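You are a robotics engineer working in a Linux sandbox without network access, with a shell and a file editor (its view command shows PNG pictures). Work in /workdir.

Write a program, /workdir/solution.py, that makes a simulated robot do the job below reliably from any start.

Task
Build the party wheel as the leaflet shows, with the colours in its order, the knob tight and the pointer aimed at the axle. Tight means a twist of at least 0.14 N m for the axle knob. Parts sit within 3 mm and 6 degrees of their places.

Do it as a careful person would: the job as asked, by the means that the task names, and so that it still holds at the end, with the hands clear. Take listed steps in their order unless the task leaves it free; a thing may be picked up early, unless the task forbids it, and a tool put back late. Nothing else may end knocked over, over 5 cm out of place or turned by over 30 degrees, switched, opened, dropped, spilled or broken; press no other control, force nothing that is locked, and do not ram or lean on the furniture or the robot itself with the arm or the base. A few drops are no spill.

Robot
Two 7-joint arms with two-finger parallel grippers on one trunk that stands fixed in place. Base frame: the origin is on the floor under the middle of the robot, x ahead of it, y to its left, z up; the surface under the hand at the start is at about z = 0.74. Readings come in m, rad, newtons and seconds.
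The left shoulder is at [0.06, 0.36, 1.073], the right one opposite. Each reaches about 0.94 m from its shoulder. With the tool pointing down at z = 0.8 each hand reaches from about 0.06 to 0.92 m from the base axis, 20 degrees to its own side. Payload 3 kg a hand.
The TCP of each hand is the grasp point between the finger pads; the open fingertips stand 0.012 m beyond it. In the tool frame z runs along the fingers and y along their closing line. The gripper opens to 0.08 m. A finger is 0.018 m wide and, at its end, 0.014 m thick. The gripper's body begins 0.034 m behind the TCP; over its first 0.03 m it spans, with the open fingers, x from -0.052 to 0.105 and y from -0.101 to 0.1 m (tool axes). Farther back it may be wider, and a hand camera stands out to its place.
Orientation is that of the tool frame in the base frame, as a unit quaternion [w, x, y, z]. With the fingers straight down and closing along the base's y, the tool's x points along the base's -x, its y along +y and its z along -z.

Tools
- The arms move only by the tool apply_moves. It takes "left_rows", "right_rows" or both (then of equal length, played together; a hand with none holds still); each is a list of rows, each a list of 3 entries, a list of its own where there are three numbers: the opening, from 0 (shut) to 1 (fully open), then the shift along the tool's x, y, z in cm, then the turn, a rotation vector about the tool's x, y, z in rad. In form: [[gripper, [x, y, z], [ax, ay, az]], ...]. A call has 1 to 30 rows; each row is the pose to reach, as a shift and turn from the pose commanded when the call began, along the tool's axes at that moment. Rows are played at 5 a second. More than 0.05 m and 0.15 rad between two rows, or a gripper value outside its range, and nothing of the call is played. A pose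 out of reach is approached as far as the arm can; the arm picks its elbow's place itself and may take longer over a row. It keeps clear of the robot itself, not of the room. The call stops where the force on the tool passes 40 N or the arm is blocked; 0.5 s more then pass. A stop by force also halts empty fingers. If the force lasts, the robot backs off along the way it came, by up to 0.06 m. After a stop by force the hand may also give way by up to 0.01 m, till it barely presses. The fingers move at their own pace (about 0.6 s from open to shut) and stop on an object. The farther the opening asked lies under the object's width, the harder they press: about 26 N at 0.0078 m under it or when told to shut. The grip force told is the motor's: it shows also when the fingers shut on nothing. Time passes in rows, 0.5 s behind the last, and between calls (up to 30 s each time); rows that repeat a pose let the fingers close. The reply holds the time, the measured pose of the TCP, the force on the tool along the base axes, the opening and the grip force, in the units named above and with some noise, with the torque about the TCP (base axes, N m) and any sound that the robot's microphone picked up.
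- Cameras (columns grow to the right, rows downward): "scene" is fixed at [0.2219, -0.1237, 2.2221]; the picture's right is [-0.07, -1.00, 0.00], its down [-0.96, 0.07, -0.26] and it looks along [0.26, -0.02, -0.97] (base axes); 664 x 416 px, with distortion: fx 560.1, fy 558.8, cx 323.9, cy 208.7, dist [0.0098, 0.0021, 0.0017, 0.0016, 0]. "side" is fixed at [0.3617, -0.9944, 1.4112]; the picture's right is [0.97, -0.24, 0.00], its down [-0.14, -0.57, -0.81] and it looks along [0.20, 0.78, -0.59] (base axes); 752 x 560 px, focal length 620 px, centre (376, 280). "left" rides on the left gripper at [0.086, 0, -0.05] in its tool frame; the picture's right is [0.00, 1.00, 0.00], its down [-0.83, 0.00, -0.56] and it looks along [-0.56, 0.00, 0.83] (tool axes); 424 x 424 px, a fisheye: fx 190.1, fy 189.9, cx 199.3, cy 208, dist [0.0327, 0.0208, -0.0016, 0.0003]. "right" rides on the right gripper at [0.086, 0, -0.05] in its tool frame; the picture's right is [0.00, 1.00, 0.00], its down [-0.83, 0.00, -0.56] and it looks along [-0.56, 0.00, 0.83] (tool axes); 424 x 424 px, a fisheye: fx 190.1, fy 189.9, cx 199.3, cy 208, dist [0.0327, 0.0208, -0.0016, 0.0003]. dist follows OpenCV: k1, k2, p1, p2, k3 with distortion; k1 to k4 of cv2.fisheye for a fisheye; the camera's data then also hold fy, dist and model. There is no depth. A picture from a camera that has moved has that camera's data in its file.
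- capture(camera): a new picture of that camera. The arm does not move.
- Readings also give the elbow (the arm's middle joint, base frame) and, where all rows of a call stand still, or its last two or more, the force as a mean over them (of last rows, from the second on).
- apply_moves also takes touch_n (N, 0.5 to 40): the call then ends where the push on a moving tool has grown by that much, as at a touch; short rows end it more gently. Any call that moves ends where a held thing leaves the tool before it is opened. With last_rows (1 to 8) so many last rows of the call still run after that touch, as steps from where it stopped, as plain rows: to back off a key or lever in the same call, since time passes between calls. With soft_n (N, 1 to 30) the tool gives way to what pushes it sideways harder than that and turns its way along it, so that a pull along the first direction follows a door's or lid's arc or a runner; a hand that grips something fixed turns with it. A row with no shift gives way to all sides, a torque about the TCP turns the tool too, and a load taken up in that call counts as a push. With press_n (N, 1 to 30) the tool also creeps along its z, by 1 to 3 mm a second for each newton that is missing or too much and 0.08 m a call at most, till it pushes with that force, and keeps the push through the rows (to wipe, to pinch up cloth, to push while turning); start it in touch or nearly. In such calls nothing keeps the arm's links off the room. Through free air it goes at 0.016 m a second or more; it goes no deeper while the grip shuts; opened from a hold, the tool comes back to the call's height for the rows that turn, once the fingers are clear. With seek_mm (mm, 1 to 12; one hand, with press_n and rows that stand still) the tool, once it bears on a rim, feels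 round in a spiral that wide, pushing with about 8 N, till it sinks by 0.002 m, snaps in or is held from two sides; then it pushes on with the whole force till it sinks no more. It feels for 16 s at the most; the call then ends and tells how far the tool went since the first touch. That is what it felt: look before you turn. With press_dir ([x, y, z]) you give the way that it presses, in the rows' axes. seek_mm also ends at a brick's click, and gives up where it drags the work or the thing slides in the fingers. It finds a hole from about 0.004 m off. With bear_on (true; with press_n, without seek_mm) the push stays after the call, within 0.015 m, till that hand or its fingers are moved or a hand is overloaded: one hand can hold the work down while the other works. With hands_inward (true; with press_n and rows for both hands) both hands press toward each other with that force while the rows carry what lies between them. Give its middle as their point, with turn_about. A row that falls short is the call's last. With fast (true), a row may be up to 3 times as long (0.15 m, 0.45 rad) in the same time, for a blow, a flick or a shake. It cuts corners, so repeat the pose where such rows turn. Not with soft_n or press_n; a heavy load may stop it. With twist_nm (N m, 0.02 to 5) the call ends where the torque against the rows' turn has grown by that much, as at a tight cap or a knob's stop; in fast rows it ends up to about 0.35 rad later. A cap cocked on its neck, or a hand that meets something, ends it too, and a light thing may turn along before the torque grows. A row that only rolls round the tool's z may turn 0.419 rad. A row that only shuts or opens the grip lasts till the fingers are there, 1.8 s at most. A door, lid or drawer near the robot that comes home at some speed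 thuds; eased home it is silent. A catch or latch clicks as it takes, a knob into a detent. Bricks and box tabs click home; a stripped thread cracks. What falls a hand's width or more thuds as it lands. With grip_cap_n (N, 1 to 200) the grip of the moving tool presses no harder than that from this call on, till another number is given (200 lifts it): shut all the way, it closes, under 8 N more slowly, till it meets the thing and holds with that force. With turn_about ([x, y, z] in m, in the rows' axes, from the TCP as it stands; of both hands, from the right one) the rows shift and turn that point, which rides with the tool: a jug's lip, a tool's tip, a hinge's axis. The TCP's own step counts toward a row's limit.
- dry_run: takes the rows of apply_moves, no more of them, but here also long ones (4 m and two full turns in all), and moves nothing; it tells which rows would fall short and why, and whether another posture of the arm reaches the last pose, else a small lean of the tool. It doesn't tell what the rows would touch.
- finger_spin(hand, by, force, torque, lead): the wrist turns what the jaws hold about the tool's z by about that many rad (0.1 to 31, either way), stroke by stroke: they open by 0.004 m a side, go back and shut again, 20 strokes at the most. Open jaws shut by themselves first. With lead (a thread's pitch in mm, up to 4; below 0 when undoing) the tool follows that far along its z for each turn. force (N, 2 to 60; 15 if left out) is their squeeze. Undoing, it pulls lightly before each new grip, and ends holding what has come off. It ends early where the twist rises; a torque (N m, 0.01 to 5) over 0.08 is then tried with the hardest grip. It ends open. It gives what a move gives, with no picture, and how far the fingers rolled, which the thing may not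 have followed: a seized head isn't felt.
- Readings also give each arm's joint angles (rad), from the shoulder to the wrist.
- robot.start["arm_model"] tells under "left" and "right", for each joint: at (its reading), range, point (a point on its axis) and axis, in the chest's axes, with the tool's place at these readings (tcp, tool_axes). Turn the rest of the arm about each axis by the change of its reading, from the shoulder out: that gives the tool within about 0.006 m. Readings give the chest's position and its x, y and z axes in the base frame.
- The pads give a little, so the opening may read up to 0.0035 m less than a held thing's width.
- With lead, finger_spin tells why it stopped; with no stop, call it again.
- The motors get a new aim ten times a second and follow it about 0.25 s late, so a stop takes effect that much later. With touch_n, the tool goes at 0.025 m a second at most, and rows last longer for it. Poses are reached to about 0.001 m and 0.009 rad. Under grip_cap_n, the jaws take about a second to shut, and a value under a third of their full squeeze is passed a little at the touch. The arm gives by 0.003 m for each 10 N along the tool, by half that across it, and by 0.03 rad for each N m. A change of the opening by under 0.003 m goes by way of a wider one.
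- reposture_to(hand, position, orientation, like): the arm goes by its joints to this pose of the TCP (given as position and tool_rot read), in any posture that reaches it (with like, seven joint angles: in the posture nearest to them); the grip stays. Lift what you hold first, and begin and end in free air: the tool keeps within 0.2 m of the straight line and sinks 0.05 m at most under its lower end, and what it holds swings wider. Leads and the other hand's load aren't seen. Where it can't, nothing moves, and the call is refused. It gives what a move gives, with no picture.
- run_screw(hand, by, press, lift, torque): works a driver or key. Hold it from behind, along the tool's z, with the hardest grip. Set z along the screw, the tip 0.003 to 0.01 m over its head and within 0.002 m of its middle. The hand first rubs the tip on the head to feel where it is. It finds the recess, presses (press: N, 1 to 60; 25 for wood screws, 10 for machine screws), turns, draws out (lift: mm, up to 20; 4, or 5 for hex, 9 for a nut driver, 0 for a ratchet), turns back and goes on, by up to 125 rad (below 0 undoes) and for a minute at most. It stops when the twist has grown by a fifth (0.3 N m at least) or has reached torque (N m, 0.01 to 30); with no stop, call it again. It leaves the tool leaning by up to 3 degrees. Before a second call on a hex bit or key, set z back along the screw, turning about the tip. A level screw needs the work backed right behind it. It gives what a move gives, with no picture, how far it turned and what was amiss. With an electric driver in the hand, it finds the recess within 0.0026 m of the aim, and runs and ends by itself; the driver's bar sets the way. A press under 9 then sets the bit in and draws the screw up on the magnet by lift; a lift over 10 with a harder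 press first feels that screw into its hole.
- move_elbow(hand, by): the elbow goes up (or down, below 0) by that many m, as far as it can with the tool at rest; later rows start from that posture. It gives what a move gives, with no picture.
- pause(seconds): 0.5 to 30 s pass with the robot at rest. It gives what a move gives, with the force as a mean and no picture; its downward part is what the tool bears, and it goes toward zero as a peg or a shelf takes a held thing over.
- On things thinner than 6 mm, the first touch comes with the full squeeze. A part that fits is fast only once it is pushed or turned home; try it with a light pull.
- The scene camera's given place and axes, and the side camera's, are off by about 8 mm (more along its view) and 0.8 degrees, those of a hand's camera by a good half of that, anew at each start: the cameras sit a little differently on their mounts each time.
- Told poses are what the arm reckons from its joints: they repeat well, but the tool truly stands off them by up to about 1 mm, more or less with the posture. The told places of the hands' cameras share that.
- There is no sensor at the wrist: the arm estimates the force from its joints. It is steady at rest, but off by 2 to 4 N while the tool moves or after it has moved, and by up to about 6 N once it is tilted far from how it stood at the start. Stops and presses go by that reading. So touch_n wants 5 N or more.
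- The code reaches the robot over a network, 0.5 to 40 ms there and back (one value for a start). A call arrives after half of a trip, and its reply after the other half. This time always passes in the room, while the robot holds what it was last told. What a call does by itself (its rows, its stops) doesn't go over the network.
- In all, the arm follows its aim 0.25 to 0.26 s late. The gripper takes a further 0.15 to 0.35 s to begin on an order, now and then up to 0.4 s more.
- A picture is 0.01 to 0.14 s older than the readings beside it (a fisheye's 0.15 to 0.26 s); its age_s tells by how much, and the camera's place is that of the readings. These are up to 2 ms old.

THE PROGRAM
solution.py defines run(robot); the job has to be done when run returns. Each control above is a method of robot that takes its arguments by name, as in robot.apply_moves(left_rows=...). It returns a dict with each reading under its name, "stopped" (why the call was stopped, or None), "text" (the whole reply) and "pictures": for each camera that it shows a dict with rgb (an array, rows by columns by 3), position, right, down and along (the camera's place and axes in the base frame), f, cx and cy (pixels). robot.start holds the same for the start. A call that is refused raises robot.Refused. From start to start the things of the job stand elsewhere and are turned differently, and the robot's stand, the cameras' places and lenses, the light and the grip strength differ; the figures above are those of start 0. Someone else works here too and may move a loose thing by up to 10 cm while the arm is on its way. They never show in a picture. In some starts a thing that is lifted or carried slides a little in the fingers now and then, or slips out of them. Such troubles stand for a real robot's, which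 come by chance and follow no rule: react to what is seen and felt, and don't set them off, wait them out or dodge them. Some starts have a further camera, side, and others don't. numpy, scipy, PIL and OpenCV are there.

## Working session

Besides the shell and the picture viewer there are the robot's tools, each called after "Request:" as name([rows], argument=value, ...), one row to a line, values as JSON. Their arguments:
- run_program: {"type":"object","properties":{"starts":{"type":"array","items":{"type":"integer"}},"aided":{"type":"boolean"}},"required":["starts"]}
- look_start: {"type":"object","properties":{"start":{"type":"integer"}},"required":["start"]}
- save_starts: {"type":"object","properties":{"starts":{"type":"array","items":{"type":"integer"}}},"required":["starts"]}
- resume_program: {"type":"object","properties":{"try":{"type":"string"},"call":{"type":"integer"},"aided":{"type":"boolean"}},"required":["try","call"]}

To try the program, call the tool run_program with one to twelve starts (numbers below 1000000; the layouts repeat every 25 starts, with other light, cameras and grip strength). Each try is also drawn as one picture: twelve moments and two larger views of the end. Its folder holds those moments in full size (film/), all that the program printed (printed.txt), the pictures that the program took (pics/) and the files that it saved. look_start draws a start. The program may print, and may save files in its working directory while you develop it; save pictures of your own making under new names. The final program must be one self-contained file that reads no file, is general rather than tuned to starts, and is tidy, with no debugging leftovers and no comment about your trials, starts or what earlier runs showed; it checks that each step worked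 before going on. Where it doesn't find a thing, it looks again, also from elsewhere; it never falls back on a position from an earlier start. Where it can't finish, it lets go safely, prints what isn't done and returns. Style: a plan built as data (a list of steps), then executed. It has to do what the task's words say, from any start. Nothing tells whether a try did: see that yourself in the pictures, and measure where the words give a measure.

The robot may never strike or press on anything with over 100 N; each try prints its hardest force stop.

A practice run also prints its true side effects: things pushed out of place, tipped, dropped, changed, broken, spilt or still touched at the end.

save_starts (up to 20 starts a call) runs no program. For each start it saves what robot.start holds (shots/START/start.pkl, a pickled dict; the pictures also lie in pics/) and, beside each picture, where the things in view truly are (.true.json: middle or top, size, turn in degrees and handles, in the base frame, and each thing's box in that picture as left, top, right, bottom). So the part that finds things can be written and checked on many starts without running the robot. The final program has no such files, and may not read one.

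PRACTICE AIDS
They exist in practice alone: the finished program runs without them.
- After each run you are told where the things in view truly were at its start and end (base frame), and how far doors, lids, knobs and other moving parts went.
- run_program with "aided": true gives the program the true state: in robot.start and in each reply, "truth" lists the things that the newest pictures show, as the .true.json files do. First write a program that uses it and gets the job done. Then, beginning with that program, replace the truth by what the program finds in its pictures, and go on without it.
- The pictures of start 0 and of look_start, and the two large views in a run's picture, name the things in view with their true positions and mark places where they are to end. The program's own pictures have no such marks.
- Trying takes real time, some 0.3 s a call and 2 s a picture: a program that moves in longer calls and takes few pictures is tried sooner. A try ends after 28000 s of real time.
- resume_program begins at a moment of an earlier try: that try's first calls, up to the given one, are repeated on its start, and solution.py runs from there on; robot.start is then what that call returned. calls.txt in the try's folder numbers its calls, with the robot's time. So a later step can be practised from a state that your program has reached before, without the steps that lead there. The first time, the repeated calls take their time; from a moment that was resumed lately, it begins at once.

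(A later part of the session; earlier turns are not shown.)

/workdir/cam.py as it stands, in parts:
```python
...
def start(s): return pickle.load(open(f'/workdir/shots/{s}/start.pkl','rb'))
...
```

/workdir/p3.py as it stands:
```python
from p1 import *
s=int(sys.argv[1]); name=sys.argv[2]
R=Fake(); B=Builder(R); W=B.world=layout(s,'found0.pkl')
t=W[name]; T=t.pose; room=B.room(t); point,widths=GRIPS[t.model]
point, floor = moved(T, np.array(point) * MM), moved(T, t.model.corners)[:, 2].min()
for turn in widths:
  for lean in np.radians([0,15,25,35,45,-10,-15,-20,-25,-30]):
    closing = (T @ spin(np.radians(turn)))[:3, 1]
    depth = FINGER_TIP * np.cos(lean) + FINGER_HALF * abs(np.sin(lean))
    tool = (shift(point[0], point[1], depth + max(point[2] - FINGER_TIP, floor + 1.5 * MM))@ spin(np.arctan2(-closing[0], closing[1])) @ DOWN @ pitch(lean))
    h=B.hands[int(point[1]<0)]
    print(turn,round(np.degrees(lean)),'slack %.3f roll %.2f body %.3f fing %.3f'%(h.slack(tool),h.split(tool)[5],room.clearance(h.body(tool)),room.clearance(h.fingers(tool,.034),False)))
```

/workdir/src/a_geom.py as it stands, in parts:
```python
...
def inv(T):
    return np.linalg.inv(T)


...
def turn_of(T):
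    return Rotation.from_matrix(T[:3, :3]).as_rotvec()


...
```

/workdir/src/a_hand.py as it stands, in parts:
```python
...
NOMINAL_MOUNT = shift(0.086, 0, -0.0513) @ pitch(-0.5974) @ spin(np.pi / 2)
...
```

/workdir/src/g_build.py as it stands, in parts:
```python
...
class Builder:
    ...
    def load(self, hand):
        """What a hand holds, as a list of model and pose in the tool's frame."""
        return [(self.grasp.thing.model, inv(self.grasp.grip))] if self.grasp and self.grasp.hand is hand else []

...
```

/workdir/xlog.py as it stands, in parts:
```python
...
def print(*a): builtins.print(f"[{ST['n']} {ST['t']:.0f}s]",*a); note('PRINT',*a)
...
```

Request:
run_program(starts=[110], aided=true)

```text
start 110: the program ran to its end; ended at 333 s after 365 calls; force stops 0; side effects: none; picture: runs/017_start110/film.png
truly, at the start (base frame, m): wheel plinth middle [0.484, -0.144, 0.78], turned 165.0 degrees; bearing ring middle [0.661, -0.105, 0.745], turned -73.0 degrees; wheel disc middle [0.567, 0.254, 0.758], turned -44.0 degrees; red wedge middle [0.496, -0.453, 0.751], turned -91.0 degrees; wheel peg middle [0.83, 0.212, 0.756], turned -113.0 degrees; yellow wedge middle [0.608, -0.304, 0.751], turned -11.0 degrees; wheel peg middle [0.837, 0.417, 0.756], turned 97.0 degrees; blue wedge middle [0.624, -0.402, 0.751], turned -16.0 degrees; wheel peg middle [0.799, -0.073, 0.756], turned -59.0 degrees; orange wedge middle [0.501, -0.301, 0.751], turned 9.0 degrees; wheel peg middle [0.734, -0.001, 0.756], turned -93.0 degrees; green wedge middle [0.734, -0.371, 0.751], turned -2.0 degrees; wheel peg middle [0.914, 0.206, 0.756], turned -27.0 degrees; purple wedge middle [0.832, -0.518, 0.751], turned -135.0 degrees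; wheel peg middle [0.62, 0.087, 0.756], turned -17.0 degrees; hub washer middle [0.543, 0.049, 0.744], turned 48.0 degrees
truly, at the end (base frame, m): wheel plinth middle [0.484, -0.144, 0.78], turned 165.0 degrees; bearing ring middle [0.513, -0.152, 0.763], turned -43.0 degrees; wheel disc middle [0.513, -0.152, 0.786], turned -76.0 degrees; red wedge middle [0.527, -0.105, 0.788], turned 164.0 degrees; wheel peg middle [0.83, 0.212, 0.756], turned -113.0 degrees; yellow wedge middle [0.48, -0.118, 0.788], turned -136.0 degrees; wheel peg middle [0.837, 0.417, 0.756], turned 97.0 degrees; blue wedge middle [0.467, -0.164, 0.788], turned -76.0 degrees; wheel peg middle [0.799, -0.073, 0.756], turned -59.0 degrees; orange wedge middle [0.501, -0.198, 0.788], turned -16.0 degrees; wheel peg middle [0.734, -0.001, 0.756], turned -93.0 degrees; green wedge middle [0.547, -0.187, 0.788], turned 44.0 degrees; wheel peg middle [0.914, 0.206, 0.756], turned -27.0 degrees; purple wedge middle [0.832, -0.518, 0.751], turned -135.0 degrees; wheel peg middle [0.62, 0.087, 0.756], turned -17.0 degrees; hub washer middle [0.543, 0.049, 0.744], turned 48.0 degrees
[158 292s] wedges into the disc: no hand can bring the purple wedge to its place
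[159 297s] wedges into the disc: no hand can bring the purple wedge to its place
[159 297s] wedges into the disc: no hand can bring the purple wedge to its place
[159 297s] wedges into the disc: no hand can bring the purple wedge to its place
[159 297s] wedges into the disc: no hand can bring the purple wedge to its place
[159 297s] wedges into the disc: no hand can bring the purple wedge to its place
[159 297s] wedges into the disc: no hand can bring the purple wedge to its place
[159 297s] wedges into the disc: no hand can bring the purple wedge to its place
[159 297s] wedges into the disc: no hand can bring the purple wedge to its place
[159 297s] wedges into the disc: no hand can bring the purple wedge to its place
[159 297s] wedges into the disc: no hand can bring the purple wedge to its place
[159 297s] wedges into the disc: no hand can bring the purple wedge to its place
[159 297s] wedges into the disc: no hand can bring the purple wedge to its place
[159 297s] Stopped: no hand can bring the purple wedge to its place. Not done: wedges into the disc; pegs into the rim; washer onto the axle; knob screwed tight; post into the socket; pointer onto the post.
[160 333s] cpu 107
```

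```bash
cd /workdir; cat e5.txt; sed -n '1,200p' runs/017_start110/detail.txt | cut -c1-230 | sed -n '16,75p'; grep -m6 dry runs/017_start110/detail.txt
```

```text
101 36 0.44 bogpry; 100 36 0.59 bogpry; 102 40 0.73 bogpry; 103 43 0.53 bogpry; 104 32 0.54 bogpry; 105 31 0.59 bogpry; 106 35 0.53 bogpry; 107 37 0.54 bogpry; 108 36 0.48 bogpry; 109 39 0.54 bogpry; 110 33 0.54 bogpry; 111 36 0.63 bogpry; 112 51 0.59 bogpry; 113 63 0.58 bogpry; 114 51 0.63 bogpry; 115 45 0.59 bogpry; 116 53 0.43 bogpry; 117 55 0.59 bogpry; 118 46 0.49 bogpry; 119 40 0.54 bogpry; 120 40 0.49 bogpry; 121 36 0.63 bogpry; 122 30 0.59 bogpry; 123 29 0.44 bogpry; 124 27 0.53 bogpry; 
leaflet       err 0.0 [] low [(122, 0.78), (102, 0.78), (105, 0.8)] med 0.84 next 0
plinth        err 0.6 [] low [(105, 0.57), (122, 0.58), (102, 0.6)] med 0.62 next 0
disc          err 0.8 [] low [(109, 0.46), (120, 0.46), (122, 0.48)] med 0.54 next 0
rack          err 0.0 [] low [(122, 0.47), (109, 0.5), (120, 0.51)] med 0.58 next 0
red wedge     err 0.8 [] low [(124, 0.51), (111, 0.55), (122, 0.56)] med 0.62 next 0
orange wedge  err 1.0 [] low [(122, 0.5), (121, 0.54), (113, 0.55)] med 0.6 next 0
yellow wedge  err 0.6 [] low [(105, 0.57), (122, 0.57), (121, 0.59)] med 0.64 next 0
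green wedge   err 0.7 [] low [(108, 0.54), (124, 0.57), (122, 0.58)] med 0.64 next 0
blue wedge    err 0.8 [] low [(121, 0.53), (105, 0.58), (119, 0.59)] med 0.64 next 0
purple wedge  err 0.8 [] low [(122, 0.53), (121, 0.54), (119, 0.54)] med 0.62 next 0
stand         err 0.0 [] low [(105, 0.27), (121, 0.31), (122, 0.32)] med 0.4 next 0
pointer       err 0.0 [] low [(111, 0.51), (122, 0.53), (105, 0.55)] med 0.62 next 0.26
knob          err 0.0 [] low [(105, 0.61), (108, 0.63), (121, 0.64)] med 0.71 next 0.12
washer        err 0.8 [] low [(100, 0.43), (116, 0.49), (105, 0.49)] med 0.6 next 0
ring          err 0.9 [] low [(122, 0.48), (124, 0.52), (118, 0.54)] med 0.6 next 0
post          err 0.0 [] low [(116, 0.22), (122, 0.23), (105, 0.24)] med 0.31 next 0
peg           err 1.0 [] low [(100, 0.23), (118, 0.29), (108, 0.32)] med 0.44 next 0.22
[24 62s]   look right stand s0.53 d3.3/0.4 ; knob s0.69 d3.7/0.0 ; ring s0.61 d3.0/0.0 err[1.1 0.3 0. ] tilt 0; peg s0.52 d3.7/0.0 err[-0.1  3.2  0.3] tilt 0
[25 64s]      r 2  [ 661.9 -105.1   50.5] F [ 2.3 -0.5 -1.4] w 54.0 q [  5  43  19 101 -21  39  -9] 
[26 66s]      r 8 {'touch_n': 10} [ 662.4 -104.    14.2] F [ 1.  -0.4  0.2] w 54.0 q [  6  48  17 100 -22  36  -8] 
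[27 68s]      r 1  [ 662.4 -104.    14.3] F [ 0.9 -0.1  0.4] w 39.5 q [  6  48  17 100 -22  36  -8] 
[28 69s]      r 4  [ 662.3 -104.8   65. ] F [ 1.3  1.2 -2. ] w 39.5 q [  5  42  20 102 -20  40 -10] 
[29 71s]      r 7  [ 512.8 -154.5  116.4] F [ 2.5  0.4 -1.7] w 39.5 q [ -8  16  31 138 -17  30 -39] 
[30 71s]   look right plinth s0.75 d2.2/0.1 err[ 0.3 -0.7  0. ] tilt 0; disc s0.00 d0.0/0.0 err[ 0.7 -1.2  0. ] tilt 0; peg s0.54 d3.6/0.0 err[ 0.3 -0.4  0.3] tilt 0; peg s0.53 d3.9/0.0 err[2.7 1.1 0.3] tilt 0
[30 71s]   hold [ 0.6  0.  -0.8] [-0.   0.3  0. ] err[0.7 0.3 0.3] tilt 0
[31 73s]      r 2  [ 513.7 -152.    97.7] F [ 0.3  0.8 -2.7] w 39.5 q [ -9  19  31 137 -21  28 -35] 
[32 73s]   look right plinth s0.75 d0.7/-0.1 err[-0.2 -0.2  0. ] tilt 0; disc s0.00 d0.0/0.0 err[ 0.7 -1.2  0. ] tilt 0
[32 73s]   hold [ 0.2 -0.  -0.1] [0.  0.1 0. ] err[0.5 0.5 0.8] tilt 0
[33 75s]      r 2  [ 513.6 -151.9   97.7] F [ 0.6  0.9 -2.7] w 39.5 q [ -9  19  31 137 -21  28 -35] 
[34 80s]      r 24 {'touch_n': 6} [ 513.9 -151.    51.2] F [ 3.1  0.9 -0.6] w 39.5 q [ -4  26  25 135 -28  23 -30] 
[34 80s]   insert True
[35 81s]      r 1  [ 514.  -151.    51.3] F [ 2.1  0.9 -1. ] w 53.6 q [ -4  27  25 135 -28  23 -30] 
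[36 83s]      r 4  [ 513.3 -151.3  100.7] F [ 0.7  1.  -1. ] w 53.6 q [ -9  19  31 137 -20  28 -36] 
[37 83s]   look right plinth s0.74 d0.3/0.0 err[ 0.1 -0.2  0. ] tilt 0; disc s0.00 d0.0/0.0 err[ 0.7 -1.2  0. ] tilt 0
[37 83s]   SITS ring True 0.68 [0.4 0.7 0. ] err[ 0.6 -0.2  0. ] tilt 0
[37 83s]     dry left hand would fall short: row 6, 7 (row 6: the arm would meet the other arm; short by 0.1 m and 0.105 rad; no clear posture reaches the last pose from here)
[37 83s]     dry left hand would fall short: row 6, 7 (row 6: the arm would meet the other arm; short by 0.1 m and 0.105 rad; no clear posture reaches the last pose from here)
[37 83s]     dry left hand would fall short: row 6, 7 (row 6: the arm would meet the other arm; short by 0.1 m and 0.105 rad; no clear posture reaches the last pose from here)
[37 83s]     dry left hand would fall short: row 6, 7 (row 6: the arm would meet the other arm; short by 0.092 m and 0.332 rad; no clear posture reaches the last pose from here)
[37 83s]     dry left hand would fall short: row 6, 7 (row 6: the arm would meet the other arm; short by 0.1 m and 0.105 rad; no clear posture reaches the last pose from here)
[37 83s]     dry left hand would fall short: row 6, 7 (row 6: the arm would meet the other arm; short by 0.1 m and 0.105 rad; no clear posture reaches the last pose from here)
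[37 83s] CHOOSE disc left at [567.7 252.8] lean 0 roll 47 cost 0.1 slack 0.277 RELAY
[38 105s]      r 13  [ 439.2 -620.   290.3] F [ 0.9  0.8 -1.5] w 53.6 q [-45 -12  10 139   3  53 -37] 
[39 109s]      l 16  [ 485.7 -144.3  123. ] F [-2.1  0.8  0.9] w 80.2 q [ 31  36  21 101 -16  46 -34] 
[40 109s]   look left plinth s0.66 d1.7/-0.1 err[-1.6 -0.3  0. ] tilt 0; pointer s0.67 d3.3/-0.0 
[41 112s]      l 11  [570.1 252.4  77.5] F [-2.1  0.1  0.1] w 46.0 q [  2  22   9 133  -8  26 -42] 
[42 112s]   look left disc s0.56 d1.4/0.2 err[-0.4 -0.2  0. ] tilt 0
[43 114s]      l 2  [566.1 253.3  62.3] F [-1.1 -0.1  1.2] w 46.0 q [  2  24   9 133  -8  24 -41] 
[44 116s]      l 7 {'touch_n': 10} [567.1 254.2  28.7] F [-1.2  0.6  1.9] w 46.0 q [  4  29   7 131 -10  20 -39] 
[45 117s]      l 1  [566.7 254.2  28.6] F [0.8 1.4 0. ] w 30.8 q [  4  29   7 131 -10  20 -39] 
[46 118s]      l 4  [566.5 253.3  77.9] F [-1.6  1.2 -2.4] w 30.8 q [  2  22   9 133  -8  26 -41] 
[47 120s]      l 6  [378.8 141.5  78.7] F [-1.   0.4 -2.3] w 30.8 q [ 13   8  19 158 -10  15 -34] 
[48 121s]      l 2  [380.2 140.2  40.7] F [-0.8  0.8 -2.5] w 30.8 q [ 17  16  12 156 -20   9 -27] 
[49 123s]      l 7 {'touch_n': 5} [380.2 139.6  28.5] F [-0.8  0.7  0.9] w 30.8 q [ 21  19   9 155 -22   8 -24] 
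[50 124s]      l 1  [380.1 139.7  28.8] F [-2.   0.8  0.7] w 46.0 q [ 21  19   9 155 -22   8 -24] 
[51 126s]      l 4  [379.8 140.   78. ] F [-2.   0.5  0.5] w 46.0 q [ 12   8  20 158 -11  15 -33] 
[51 126s] CHOOSE disc left at [380. 140.] lean 0 roll 41 cost 0.0 slack 0.403 
[52 128s]      l 8  [ 483.2 -144.8  121.5] F [-2.5  1.5  1.4] w 46.0 q [ 29  37  23 101 -19  46 -33] 
[53 128s]   look left plinth s0.66 d0.8/0.1 err[-1.8  0.4  0. ] tilt 0; orange wedge s0.59 d3.1/0.3 err[-1.6  0.7 -0.1] tilt 0; stand s0.57 d3.2/-0.5 
[54 131s]      l 8  [380.  139.6  76.2] F [-0.5  0.3  1.7] w 46.0 q [ 11   9  21 157 -11  15 -33] 
[55 131s]   look left disc s0.56 d0.7/0.1 err[-0.8 -0.6  0. ] tilt 0
[56 133s]      l 2  [379.8 139.4  63.1] F [-0.8  1.7  0.1] w 46.0 q [ 13  12  18 157 -16  13 -29] 
[57 135s]      l 8 {'touch_n': 10} [380.  139.8  28.4] F [-1.7  1.2  1.1] w 46.0 q [ 19  19  10 155 -24   8 -22] 
[58 137s]      l 1  [379.9 139.9  28.4] F [-1.4  1.3  2.1] w 30.8 q [ 19  19  10 155 -24   8 -22] 
[59 138s]      l 4  [380.  138.8  78. ] F [-1.1 -1.  -2.1] w 30.8 q [ 10   8  21 157 -12  15 -32] 
[60 141s]      l 11  [ 512.3 -151.6  129.6] F [-1.6  2.  -2.1] w 30.8 q [ 28  40  24  95 -20  50 -30] 
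[61 144s]      r 15  [ 483.2 -443.7  219.6] F [ 1.9 -0.1 -2.5] w 80.2 q [ -23   -7    8  145   23   50 -122] 
[62 144s]   look right orange wedge s0.59 d3.7/-0.3 err[ 1.  -2.1 -0.1] tilt 0; green wedge s0.68 d3.7/0.0 err[ 1.4 -0.7 -0.1] tilt 0; blue wedge s0.66 d3.4/1.8 err[ 1.2 -0.7 -0.1] tilt 0
[63 149s]      r 15  [ 438.7 -619.9  289.1] F [ 1.8  0.7 -3.8] w 80.2 q [-44 -12   9 139   3  53 -37] 
[64 149s]   look left plinth s0.00 d0.0/0.0 err[-1.8  0.4  0. ] tilt 0
[64 149s]   hold [-0.7 -0.1 -0.2] [-0.  -0.3 -0.1] err[-0.6 -0.   0.3] tilt 0
[65 151s]      l 2  [ 512.3 -151.1  113.3] F [-0.5  2.  -0.7] w 30.8 q [ 28  42  24  94 -21  49 -30] 
[66 151s]   look left plinth s0.00 d0.0/0.0 err[-1.8  0.4  0. ] tilt 0
[66 151s]   hold [-0. -0.  0.] [ 0. -0. -0.] err[-1.1  0.5  0.5] tilt 0
[67 152s]      l 2  [ 511.7 -151.1  112.1] F [-2.7 -0.6 -2. ] w 30.8 q [ 28  42  23  95 -21  48 -29] 
[68 159s]      l 29 {'touch_n': 6} [ 512.1 -151.    56.5] F [-0.1  1.7 -2.8] w 30.8 q [ 30  47  21  93 -23  44 -28] stopped in row 29 (left hand): the force on the tool changed by as much as was asked; the commanded pose now lies 
[68 159s]   insert True
[37 83s]     dry left hand would fall short: row 6, 7 (row 6: the arm would meet the other arm; short by 0.1 m and 0.105 rad; no clear posture reaches the last pose from here)
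[37 83s]     dry left hand would fall short: row 6, 7 (row 6: the arm would meet the other arm; short by 0.1 m and 0.105 rad; no clear posture reaches the last pose from here)
[37 83s]     dry left hand would fall short: row 6, 7 (row 6: the arm would meet the other arm; short by 0.1 m and 0.105 rad; no clear posture reaches the last pose from here)
[37 83s]     dry left hand would fall short: row 6, 7 (row 6: the arm would meet the other arm; short by 0.092 m and 0.332 rad; no clear posture reaches the last pose from here)
[37 83s]     dry left hand would fall short: row 6, 7 (row 6: the arm would meet the other arm; short by 0.1 m and 0.105 rad; no clear posture reaches the last pose from here)
[37 83s]     dry left hand would fall short: row 6, 7 (row 6: the arm would meet the other arm; short by 0.1 m and 0.105 rad; no clear posture reaches the last pose from here)
```

View /workdir/runs/017_start110/film.png

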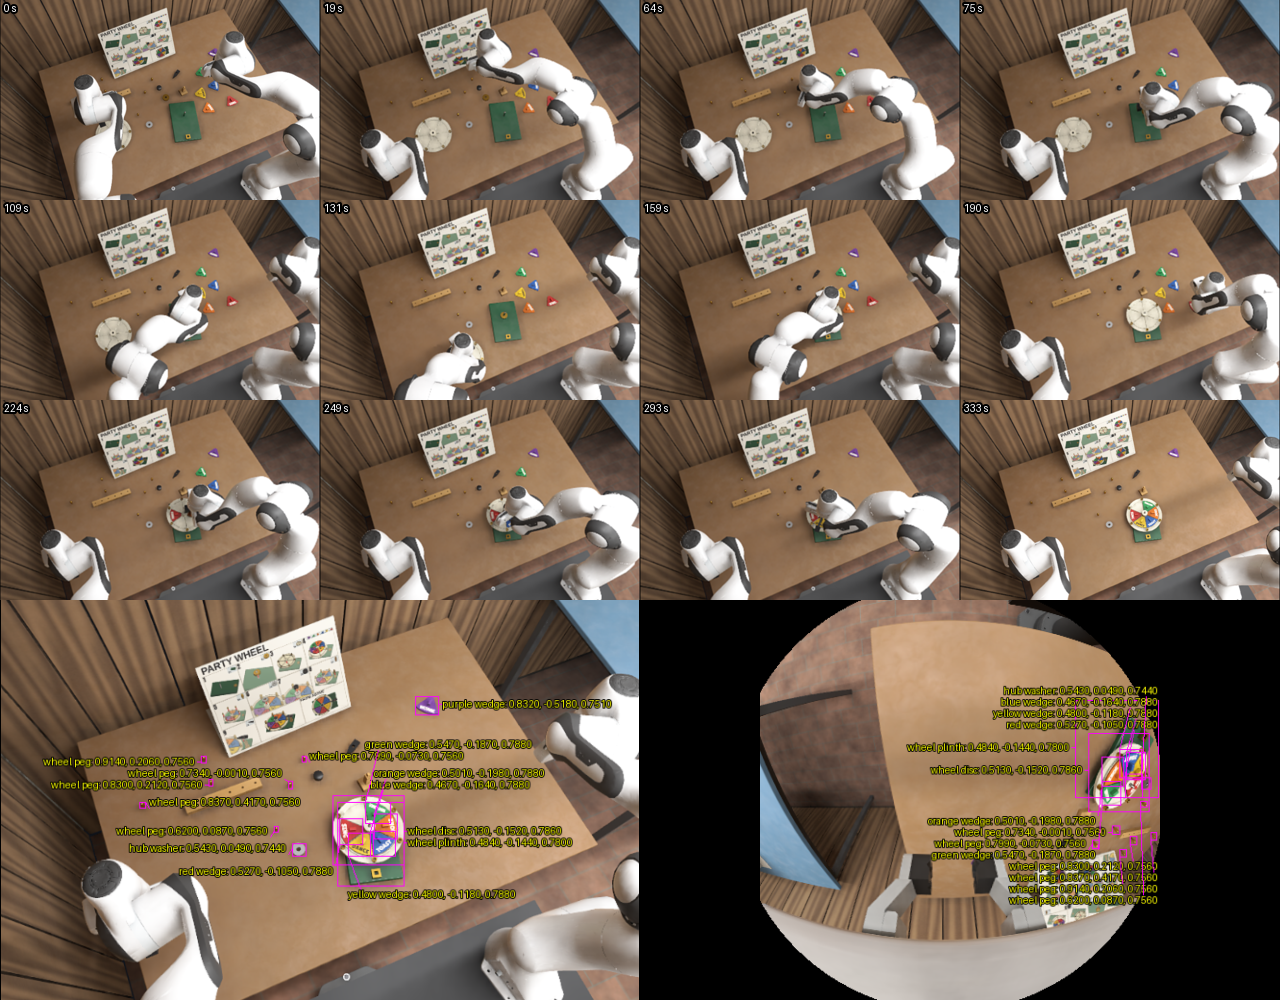

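```bash
cd /workdir && grep -v -E "^\[[0-9]+ [0-9]+s\]      [lr] [0-9]+  " runs/017_start110/detail.txt | sed -n '38,110p' | cut -c1-250; grep ready runs/017_start110/detail.txt; python - <<'EOF'
from dev import *
M=pickle.load(open('mounts.pkl','rb'))[110]
for h in M: D=inv(NOMINAL_MOUNT)@M[h]; print(h,D[:3,3]*1e3,np.degrees(turn_of(D)))
EOF
```

```text
[71 161s]     dry right hand would fall short: row 5, 6 (row 5: the arm would meet the other arm; short by 0.049 m and 0.192 rad; no clear posture reaches the last pose from here; it does with the tool turned by [0.454, 0.262, 0.0] rad about the base
[71 161s]     dry right hand would fall short: row 5, 6 (row 5: the arm would meet the other arm; short by 0.049 m and 0.157 rad; no clear posture reaches the last pose from here; it does with the tool turned by [0.367, -0.367, 0.0] rad about the bas
[71 161s]     dry right hand would fall short: row 6, 7, 8 (row 6: the arm would meet the other arm; short by 0.068 m and 0.646 rad; no clear posture reaches the last pose from here)
[71 161s]     dry right hand would fall short: row 8, 9 (row 8: the arm would meet the other arm; short by 0.15 m and 0.82 rad; no clear posture reaches the last pose from here)
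[71 161s]     dry right hand would fall short: row 6, 7 (row 6: the arm would meet the other arm; short by 0.115 m and 0.384 rad; no clear posture reaches the last pose from here)
[71 161s]     dry right hand would fall short: row 5, 6 (row 5: the arm would meet the other arm; short by 0.089 m and 0.279 rad; no clear posture reaches the last pose from here; it does with the tool turned by [0.524, 0.0, 0.0] rad about the base a
[71 161s]     dry right hand would fall short: row 8, 9 (row 8: the arm would meet the other arm; short by 0.141 m and 0.576 rad; no clear posture reaches the last pose from here)
[71 161s] CHOOSE red wedge right at [ 496.4 -453.2] lean 0 roll 101 cost 0.1 slack 0.344 RELAY
[74 172s]   look right red wedge s0.72 d0.7/0.2 err[ 0.5  0.5 -0.1] tilt 0
[76 175s]      r 8 {'touch_n': 10} [ 498.7 -452.6   21.9] F [ 1.2 -0.1 -0.3] w 32.3 q [-24  24   9 144 -18  12 -88] 
[81 184s]      r 7 {'touch_n': 5} [ 459.9 -462.2   21.8] F [-0.7  3.4  0.7] w 19.4 q [-14  21  -1 151   1   8 -15] 
[83 186s] CHOOSE red wedge right at [ 460. -460.] lean 0 roll 104 cost 0.0 slack 0.378 
[85 190s]   look right red wedge s0.72 d1.2/0.2 err[-0.1  0.6 -0.1] tilt 0
[87 194s]      r 8 {'touch_n': 10} [ 458.9 -461.8   21. ] F [ 1.8 -0.6 -1.2] w 23.6 q [-25  22   6 151 -18   8 -91] 
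[91 199s]   look right plinth s0.53 d1.5/-0.4 err[-0.6 -1.5  0. ] tilt 0; disc s0.52 d1.7/0.0 err[0.7 0.2 0. ] tilt 0; stand s0.47 d4.0/0.8 
[91 199s]   hold [-0.   0.  -0.8] [0.  0.7 0.1] err[0.5 0.2 0.3] tilt 0
[93 201s]   look right plinth s0.40 d2.0/0.7 err[0.3 0.4 0. ] tilt 0; disc s0.43 d1.2/-0.1 err[0.5 1.4 0. ] tilt 0
[93 201s]   hold [ 0.5  0.  -0.4] [ 0.  -0.1  0.2] err[ 0.1 -0.8  0.7] tilt 1
[95 205s]      r 7 {'touch_n': 6} [ 525.7 -106.4   57.9] F [-0.4  0.2 -0.8] w 9.5 q [  2  28  24 130 -26  26 -28] stopped in row 7 (right hand): the force on the tool changed by as much as was asked; the commanded pose now lies on the row's line, as 
[95 205s]   insert True
[98 207s]   look right plinth s0.56 d0.7/0.4 err[-0.4  0.7  0. ] tilt 0; disc s0.52 d1.2/0.6 err[0.9 0.2 0. ] tilt 0
[98 207s]   SITS red wedge True 0.62 [0.4 1.1 0. ] err[ 0.4 -0.9 -0.1] tilt 0
[98 207s] CHOOSE orange wedge right at [ 502.  -303.1] lean 0 roll 92 cost 0.1 slack 0.347 
[100 211s]   look right orange wedge s0.70 d1.9/0.4 err[ 0.7 -0.2 -0.1] tilt 0
[102 214s]      r 7 {'touch_n': 10} [ 501.7 -298.8   21.5] F [ 0.6  0.9 -1.5] w 23.6 q [-13  25  16 144 -28  14 -72] 
[106 218s]   look right plinth s0.64 d1.4/-0.4 err[ 0.2 -0.6  0. ] tilt 0; disc s0.61 d0.9/-0.4 err[ 0.6 -0.6  0. ] tilt 0; pointer s0.72 d3.5/1.1 
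[106 218s]   hold [ 0.2 -0.1 -0.2] [ 0.   1.1 -0.1] err[0.8 0.1 0.5] tilt 1
[108 220s]   look right plinth s0.60 d0.4/-0.1 err[ 0.  -0.3  0. ] tilt 0; disc s0.61 d0.6/-0.1 err[ 0.5 -0.1  0. ] tilt 0; knob s0.70 d3.6/0.0 
[108 220s]   hold [0.3 0.1 1.5] [-0.  -1.3 -0. ] err[ 0.5 -1.   0.9] tilt 3
[110 224s]      r 6 {'touch_n': 6} [ 501.5 -196.1   59.4] F [1.9 0.6 1.1] w 9.1 q [ -3  21  20 141 -21  20 -39] stopped in row 6 (right hand): the force on the tool changed by as much as was asked; the commanded pose now lies on the row's line, as fa
[110 224s]   insert True
[113 226s]   look right plinth s0.65 d0.5/0.2 err[ 0.5 -0.3  0. ] tilt 0; disc s0.58 d0.3/0.1 err[ 0.8 -0.   0. ] tilt 0
[113 226s]   SITS orange wedge True 0.64 [-0.6  0.8  0. ] err[ 0.  -0.8 -0.1] tilt 0
[113 226s] CHOOSE blue wedge right at [ 625.2 -402.7] lean 0 roll 78 cost 0.1 slack 0.229 
[115 230s]   look right blue wedge s0.69 d0.1/0.5 err[ 1.1 -0.8 -0.1] tilt 0
[117 234s]      r 8 {'touch_n': 10} [ 626.4 -400.3   21.8] F [ 0.6  0.5 -1.1] w 23.2 q [-20  36  14 121 -19  25 -65] 
[121 239s]   look right plinth s0.68 d1.1/-0.2 err[-0.6 -0.3  0. ] tilt 0; disc s0.64 d0.7/0.0 err[ 0.2 -0.3  0. ] tilt 0
[121 239s]   hold [ 0.6 -0.1  1.5] [-0.  -1.2 -0.1] err[-0.5 -0.5  0.4] tilt 4
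[123 241s]   look right plinth s0.63 d0.8/0.0 err[-0.3  0.4  0. ] tilt 0; disc s0.59 d0.6/-0.1 err[0.5 0.2 0. ] tilt 0
[123 241s]   hold [-0.   0.1  0. ] [ 0.  -1.  -0.2] err[-0.8  0.3  1. ] tilt 3
[125 245s]      r 6 {'touch_n': 6} [ 470.2 -163.3   60. ] F [ 1.5  1.7 -0.3] w 9.1 q [  6  19  17 143 -14  21  21] stopped in row 6 (right hand): the force on the tool changed by as much as was asked; the commanded pose now lies on the row's line, as
[125 245s]   insert True
[128 248s]   look right plinth s0.67 d0.5/-0.1 err[-0.6 -0.   0. ] tilt 0; disc s0.62 d0.4/-0.4 err[-0.3 -0.1  0. ] tilt 0
[128 248s]   SITS blue wedge True 0.57 [0.7 0.8 0. ] err[-1.3 -0.1 -0.1] tilt 0
[128 248s] CHOOSE green wedge right at [ 735.4 -371.7] lean 0 roll 89 cost 0.1 slack 0.123 
[130 252s]   look right green wedge s0.76 d1.9/0.3 err[-0.2  0.4 -0.1] tilt 0
[132 256s]      r 7 {'touch_n': 10} [ 734.4 -368.9   21.9] F [ 1.1  0.7 -1.4] w 23.2 q [-15  49  16  95 -19  39 -78] 
[136 261s]   look right plinth s0.31 d6.7/-3.0 err[5.  3.8 0. ] tilt 0; disc s0.66 d1.0/-0.3 err[ 0.6 -0.5  0. ] tilt 0; knob s0.72 d4.0/0.0 
[136 261s]   hold [ 0.2 -0.2 -1.1] [ 0.   0.9 -0.4] err[0.9 0.3 1.2] tilt 1
[138 263s]   look right plinth s0.39 d6.3/3.0 err[-0.2  0.2  0. ] tilt 0; disc s0.60 d0.9/0.1 err[0.2 0.3 0. ] tilt 0
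[138 263s]   hold [ 0.3 -0.  -0.1] [0.  0.  0.2] err[0.8 0.6 0.4] tilt 1
[140 267s]      r 6 {'touch_n': 6} [ 547.1 -184.6   58.4] F [-1.2  0.   3.4] w 9.5 q [-12  28  28 131 -28  27 -95] 
[140 267s]   insert True
[143 270s]   look right plinth s0.48 d1.2/0.2 err[ 0.4 -0.8  0. ] tilt 0; disc s0.63 d0.6/0.5 err[ 0.1 -0.4  0. ] tilt 0
[143 270s]   SITS green wedge True 0.54 [-0.6 -0.9  0. ] err[ 0.1 -1.  -0.1] tilt 0
[143 270s] CHOOSE yellow wedge right at [ 607.4 -305.1] lean 0 roll 73 cost 0.1 slack 0.245 
[145 273s]   look right yellow wedge s0.70 d1.1/-0.0 err[-0.1 -0.1 -0.1] tilt 0
[147 277s]      r 7 {'touch_n': 10} [ 608.4 -302.    22.4] F [-0.4  1.   0.4] w 23.6 q [-10  34  14 124 -20  24 -59] 
[151 284s]   look right plinth s0.67 d1.0/-0.0 err[-0.5 -0.3  0. ] tilt 0; disc s0.66 d0.4/0.3 err[-0.3 -0.2  0. ] tilt 0
[151 284s]   hold [ 0.2 -0.2 -0.8] [ 0.   0.4 -0.4] err[ 0.8 -0.6  0.4] tilt 0
[153 286s]   look right plinth s0.58 d0.3/0.0 err[-0.5 -0.6  0. ] tilt 0; disc s0.49 d0.2/-0.1 err[-0.1 -0.3  0. ] tilt 0
[153 286s]   hold [ 0.6  0.1 -0.6] [-0. -0. -0.] err[0.  0.7 1.3] tilt 1
[155 289s]      r 6 {'touch_n': 6} [ 481.8 -119.6   59. ] F [ 1.   1.  -0.3] w 9.5 q [ 21  21   7 139  -8  20  81] stopped in row 6 (right hand): the force on the tool changed by as much as was asked; the commanded pose now lies on the row's line, as
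[155 289s]   insert True
[158 292s]   look right plinth s0.64 d0.7/0.1 err[-0.3  0.1  0. ] tilt 0; disc s0.62 d0.4/0.0 err[ 0.5 -0.1  0. ] tilt 0
[158 292s]   SITS yellow wedge True 0.54 [-1.2 -0.9  0. ] err[-0.6  0.4 -0.1] tilt 0
[158 292s]     dry right hand would fall short: row 4, 5, 6, 7 (row 4: joint 7 at its end (1 is at the shoulder); short by 0.028 m and 1.117 rad; another posture of the arm reaches the last pose)
[158 292s]     dry right hand would fall short: row 4, 5, 6, 7 (row 4: joint 7 at its end (1 is at the shoulder); short by 0.025 m and 1.012 rad; another posture of the arm reaches the last pose)
[158 292s]     dry right hand would fall short: row 4, 5, 6, 7 (row 4: joint 7 at its end (1 is at the shoulder); short by 0.031 m and 1.257 rad; another posture of the arm reaches the last pose)
[158 292s]     dry right hand would fall short: row 8, 9, 10 (row 8: joint 7 at its end (1 is at the shoulder); short by 0.02 m and 1.152 rad; another posture of the arm reaches the last pose)
[158 292s]     dry right hand would fall short: row 5, 6, 7, 8 (row 5: joint 7 at its end (1 is at the shoulder); short by 0.017 m and 0.873 rad; another posture of the arm reaches the last pose)
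[158 292s]     dry right hand would fall short: row 8, 9, 10 (row 8: joint 2, 7 at its end (1 is at the shoulder); short by 0.022 m and 1.204 rad; another posture of the arm reaches the last pose)
[158 292s]     dry right hand would fall short: row 4, 5, 6, 7 (row 4: joint 7 at its end (1 is at the shoulder); short by 0.028 m and 1.117 rad; another posture of the arm reaches the last pose)
[22 28s] ready ['blue', 'orange', 'green', 'purple', 'red', 'yellow'] [('left', array([ 0.1, -0.7,  4. ]), [0.23, 0.06, 0.06]), ('right', array([-2.6,  0.4,  3.4]), [0.21, 0.41, 0.49])] lost []
left [-0.314 -0.401  4.009] [0.372 0.328 0.032]
right [-2.897  0.043  3.732] [-0.092  0.54   0.433]
```

```bash
cd /workdir && export OMP_NUM_THREADS=1; python - <<'EOF'
from dev import *
s=pickle.load(open('/workdir/shots/0/start.pkl','rb'))
for h in ('left','right'):
    for k,v in s['arm_model'][h].items(): print(h,k,v)
EOF
grep -n "dry" runs/017_start110/detail.txt | tail -22 | cut -c1-200; tail -5 runs/017_start110/detail.txt | cut -c1-200; python p3.py 110 'purple wedge' | awk '$4>0'
```

```text
left at [0.17506, 0.05393, 0.09163, 2.0628, -0.00611, 1.02468, 0.27035]
left range [[-2.86234, 2.86234], [-1.72788, 1.72788], [-2.86234, 2.86234], [0.10472, 3.03687], [-2.86234, 2.86234], [-0.57596, 3.12414], [-3.64774, 2.07694]]
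left point [[0.06, 0.36, 0.0], [0.06, 0.36, 0.0], [0.0768, 0.357, 0.3155], [0.1563, 0.3353, 0.3111], [0.514, 0.237, 0.1823], [0.514, 0.237, 0.1823], [0.5989, 0.2136, 0.0753]]
left axis [[0.0, 0.0, -1.0], [0.1741, 0.9847, 0.0], [-0.0531, 0.0094, -0.9985], [0.2634, 0.9647, -0.0049], [-0.8239, 0.2276, 0.5191], [0.2665, 0.9638, 0.0004], [-0.0005, -0.0002, 1.0]]
left slides [False, False, False, False, False, False, False]
left tcp [0.5989, 0.2136, -0.0247]
left tool_axes [[-1.0, -0.0006, -0.0005], [-0.0006, 1.0, 0.0002], [0.0005, 0.0002, -1.0]]
right at [0.20857, -0.24627, 0.15638, 2.48814, 0.04869, 0.89815, 0.32934]
right range [[-2.86234, 2.86234], [-1.72788, 1.72788], [-2.86234, 2.86234], [0.10472, 3.03687], [-2.86234, 2.86234], [-0.57596, 3.12414], [-3.64774, 2.07694]]
right point [[0.06, -0.36, 0.0], [0.06, -0.36, 0.0], [-0.0154, -0.3759, 0.3065], [0.0593, -0.347, 0.3263], [0.3906, -0.2293, 0.1512], [0.3906, -0.2293, 0.1512], [0.4737, -0.2008, 0.0442]]
right axis [[0.0, 0.0, 1.0], [-0.207, 0.9783, 0.0], [-0.2385, -0.0505, 0.9698], [-0.3523, 0.9351, -0.038], [0.7395, 0.2533, -0.6237], [-0.3239, 0.9461, 0.0001], [-0.0009, -0.0002, -1.0]]
right slides [False, False, False, False, False, False, False]
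right tcp [0.4737, -0.2008, -0.0558]
right tool_axes [[-1.0, -0.0004, 0.0009], [-0.0004, 1.0, -0.0002], [-0.0009, -0.0002, -1.0]]
373:[159 297s]     dry right hand would fall short: row 4, 5, 6, 7 (row 4: joint 7 at its end (1 is at the shoulder); short by 0.028 m and 1.117 rad; another posture of the arm reaches the last pose)
374:[159 297s]     dry right hand would fall short: row 4, 5, 6, 7 (row 4: joint 7 at its end (1 is at the shoulder); short by 0.028 m and 1.117 rad; another posture of the arm reaches the last pose)
375:[159 297s]     dry right hand would fall short: row 4, 5, 6, 7 (row 4: joint 7 at its end (1 is at the shoulder); short by 0.028 m and 1.117 rad; another posture of the arm reaches the last pose)
376:[159 297s]     dry right hand would fall short: row 4, 5, 6, 7 (row 4: joint 7 at its end (1 is at the shoulder); short by 0.028 m and 1.117 rad; another posture of the arm reaches the last pose)
377:[159 297s]     dry right hand would fall short: row 4, 5, 6, 7 (row 4: joint 7 at its end (1 is at the shoulder); short by 0.028 m and 1.117 rad; another posture of the arm reaches the last pose)
378:[159 297s]     dry right hand would fall short: row 4, 5, 6, 7 (row 4: joint 7 at its end (1 is at the shoulder); short by 0.028 m and 1.117 rad; another posture of the arm reaches the last pose)
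379:[159 297s]     dry right hand would fall short: row 4, 5, 6, 7 (row 4: joint 7 at its end (1 is at the shoulder); short by 0.028 m and 1.117 rad; another posture of the arm reaches the last pose)
380:[159 297s]     dry right hand would fall short: row 4, 5, 6, 7 (row 4: joint 7 at its end (1 is at the shoulder); short by 0.028 m and 1.117 rad; another posture of the arm reaches the last pose)
382:[159 297s]     dry right hand would fall short: row 4, 5, 6, 7 (row 4: joint 7 at its end (1 is at the shoulder); short by 0.028 m and 1.117 rad; another posture of the arm reaches the last pose)
383:[159 297s]     dry right hand would fall short: row 4, 5, 6, 7 (row 4: joint 7 at its end (1 is at the shoulder); short by 0.025 m and 1.012 rad; another posture of the arm reaches the last pose)
384:[159 297s]     dry right hand would fall short: row 4, 5, 6, 7 (row 4: joint 7 at its end (1 is at the shoulder); short by 0.031 m and 1.257 rad; another posture of the arm reaches the last pose)
385:[159 297s]     dry right hand would fall short: row 8, 9, 10 (row 8: joint 7 at its end (1 is at the shoulder); short by 0.02 m and 1.152 rad; another posture of the arm reaches the last pose)
386:[159 297s]     dry right hand would fall short: row 5, 6, 7, 8 (row 5: joint 7 at its end (1 is at the shoulder); short by 0.017 m and 0.873 rad; another posture of the arm reaches the last pose)
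387:[159 297s]     dry right hand would fall short: row 8, 9, 10 (row 8: joint 2, 7 at its end (1 is at the shoulder); short by 0.022 m and 1.204 rad; another posture of the arm reaches the last pose)
388:[159 297s]     dry right hand would fall short: row 4, 5, 6, 7 (row 4: joint 7 at its end (1 is at the shoulder); short by 0.028 m and 1.117 rad; another posture of the arm reaches the last pose)
389:[159 297s]     dry right hand would fall short: row 4, 5, 6, 7 (row 4: joint 7 at its end (1 is at the shoulder); short by 0.028 m and 1.117 rad; another posture of the arm reaches the last pose)
390:[159 297s]     dry right hand would fall short: row 4, 5, 6, 7 (row 4: joint 7 at its end (1 is at the shoulder); short by 0.028 m and 1.117 rad; another posture of the arm reaches the last pose)
391:[159 297s]     dry right hand would fall short: row 4, 5, 6, 7 (row 4: joint 7 at its end (1 is at the shoulder); short by 0.028 m and 1.117 rad; another posture of the arm reaches the last pose)
392:[159 297s]     dry right hand would fall short: row 4, 5, 6, 7 (row 4: joint 7 at its end (1 is at the shoulder); short by 0.028 m and 1.117 rad; another posture of the arm reaches the last pose)
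393:[159 297s]     dry right hand would fall short: row 4, 5, 6, 7 (row 4: joint 7 at its end (1 is at the shoulder); short by 0.028 m and 1.117 rad; another posture of the arm reaches the last pose)
394:[159 297s]     dry right hand would fall short: row 4, 5, 6, 7 (row 4: joint 7 at its end (1 is at the shoulder); short by 0.028 m and 1.117 rad; another posture of the arm reaches the last pose)
395:[159 297s]     dry right hand would fall short: row 4, 5, 6, 7 (row 4: joint 7 at its end (1 is at the shoulder); short by 0.028 m and 1.117 rad; another posture of the arm reaches the last pose)
[159 297s]     dry right hand would fall short: row 4, 5, 6, 7 (row 4: joint 7 at its end (1 is at the shoulder); short by 0.028 m and 1.117 rad; another posture of the arm reaches the last pose)
[159 297s] PRINT wedges into the disc: no hand can bring the purple wedge to its place
[159 297s] PRINT Stopped: no hand can bring the purple wedge to its place. Not done: wedges into the disc; pegs into the rim; washer onto the axle; knob screwed tight; post into the socket; pointer on
[160 333s]      r 13  [ 437.5 -619.4  290.7] F [ 0.6 -1.  -1.8] w 23.6 q [ -5 -14 -29 139  -8  54 -28] 
[160 333s] PRINT cpu 107
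0 0 slack 0.008 roll 2.57 body 0.030 fing 0.030
0 15 slack 0.046 roll 2.57 body 0.030 fing 0.030
0 25 slack 0.065 roll 2.57 body 0.030 fing 0.030
0 35 slack 0.079 roll 2.57 body 0.030 fing 0.030
0 45 slack 0.087 roll 2.57 body 0.019 fing 0.030
180 0 slack 0.008 roll -0.57 body 0.030 fing 0.030
180 -10 slack 0.035 roll -0.57 body 0.030 fing 0.030
180 -15 slack 0.046 roll -0.57 body 0.029 fing 0.030
180 -20 slack 0.056 roll -0.57 body 0.027 fing 0.030
180 -25 slack 0.065 roll -0.57 body 0.018 fing 0.030
180 -30 slack 0.073 roll -0.57 body 0.008 fing 0.030
90 0 slack 0.008 roll -2.15 body 0.030 fing 0.030
90 15 slack 0.033 roll -2.15 body 0.030 fing 0.030
90 25 slack 0.044 roll -2.15 body 0.030 fing 0.030
90 35 slack 0.053 roll -2.15 body 0.030 fing 0.030
90 45 slack 0.058 roll -2.15 body 0.019 fing 0.030
270 0 slack 0.008 roll 1.00 body 0.030 fing 0.030
270 -10 slack 0.025 roll 1.00 body 0.030 fing 0.030
270 -15 slack 0.033 roll 1.00 body 0.030 fing 0.030
270 -20 slack 0.039 roll 1.00 body 0.027 fing 0.030
270 -25 slack 0.044 roll 1.00 body 0.018 fing 0.030
270 -30 slack 0.049 roll 1.00 body 0.008 fing 0.030
```

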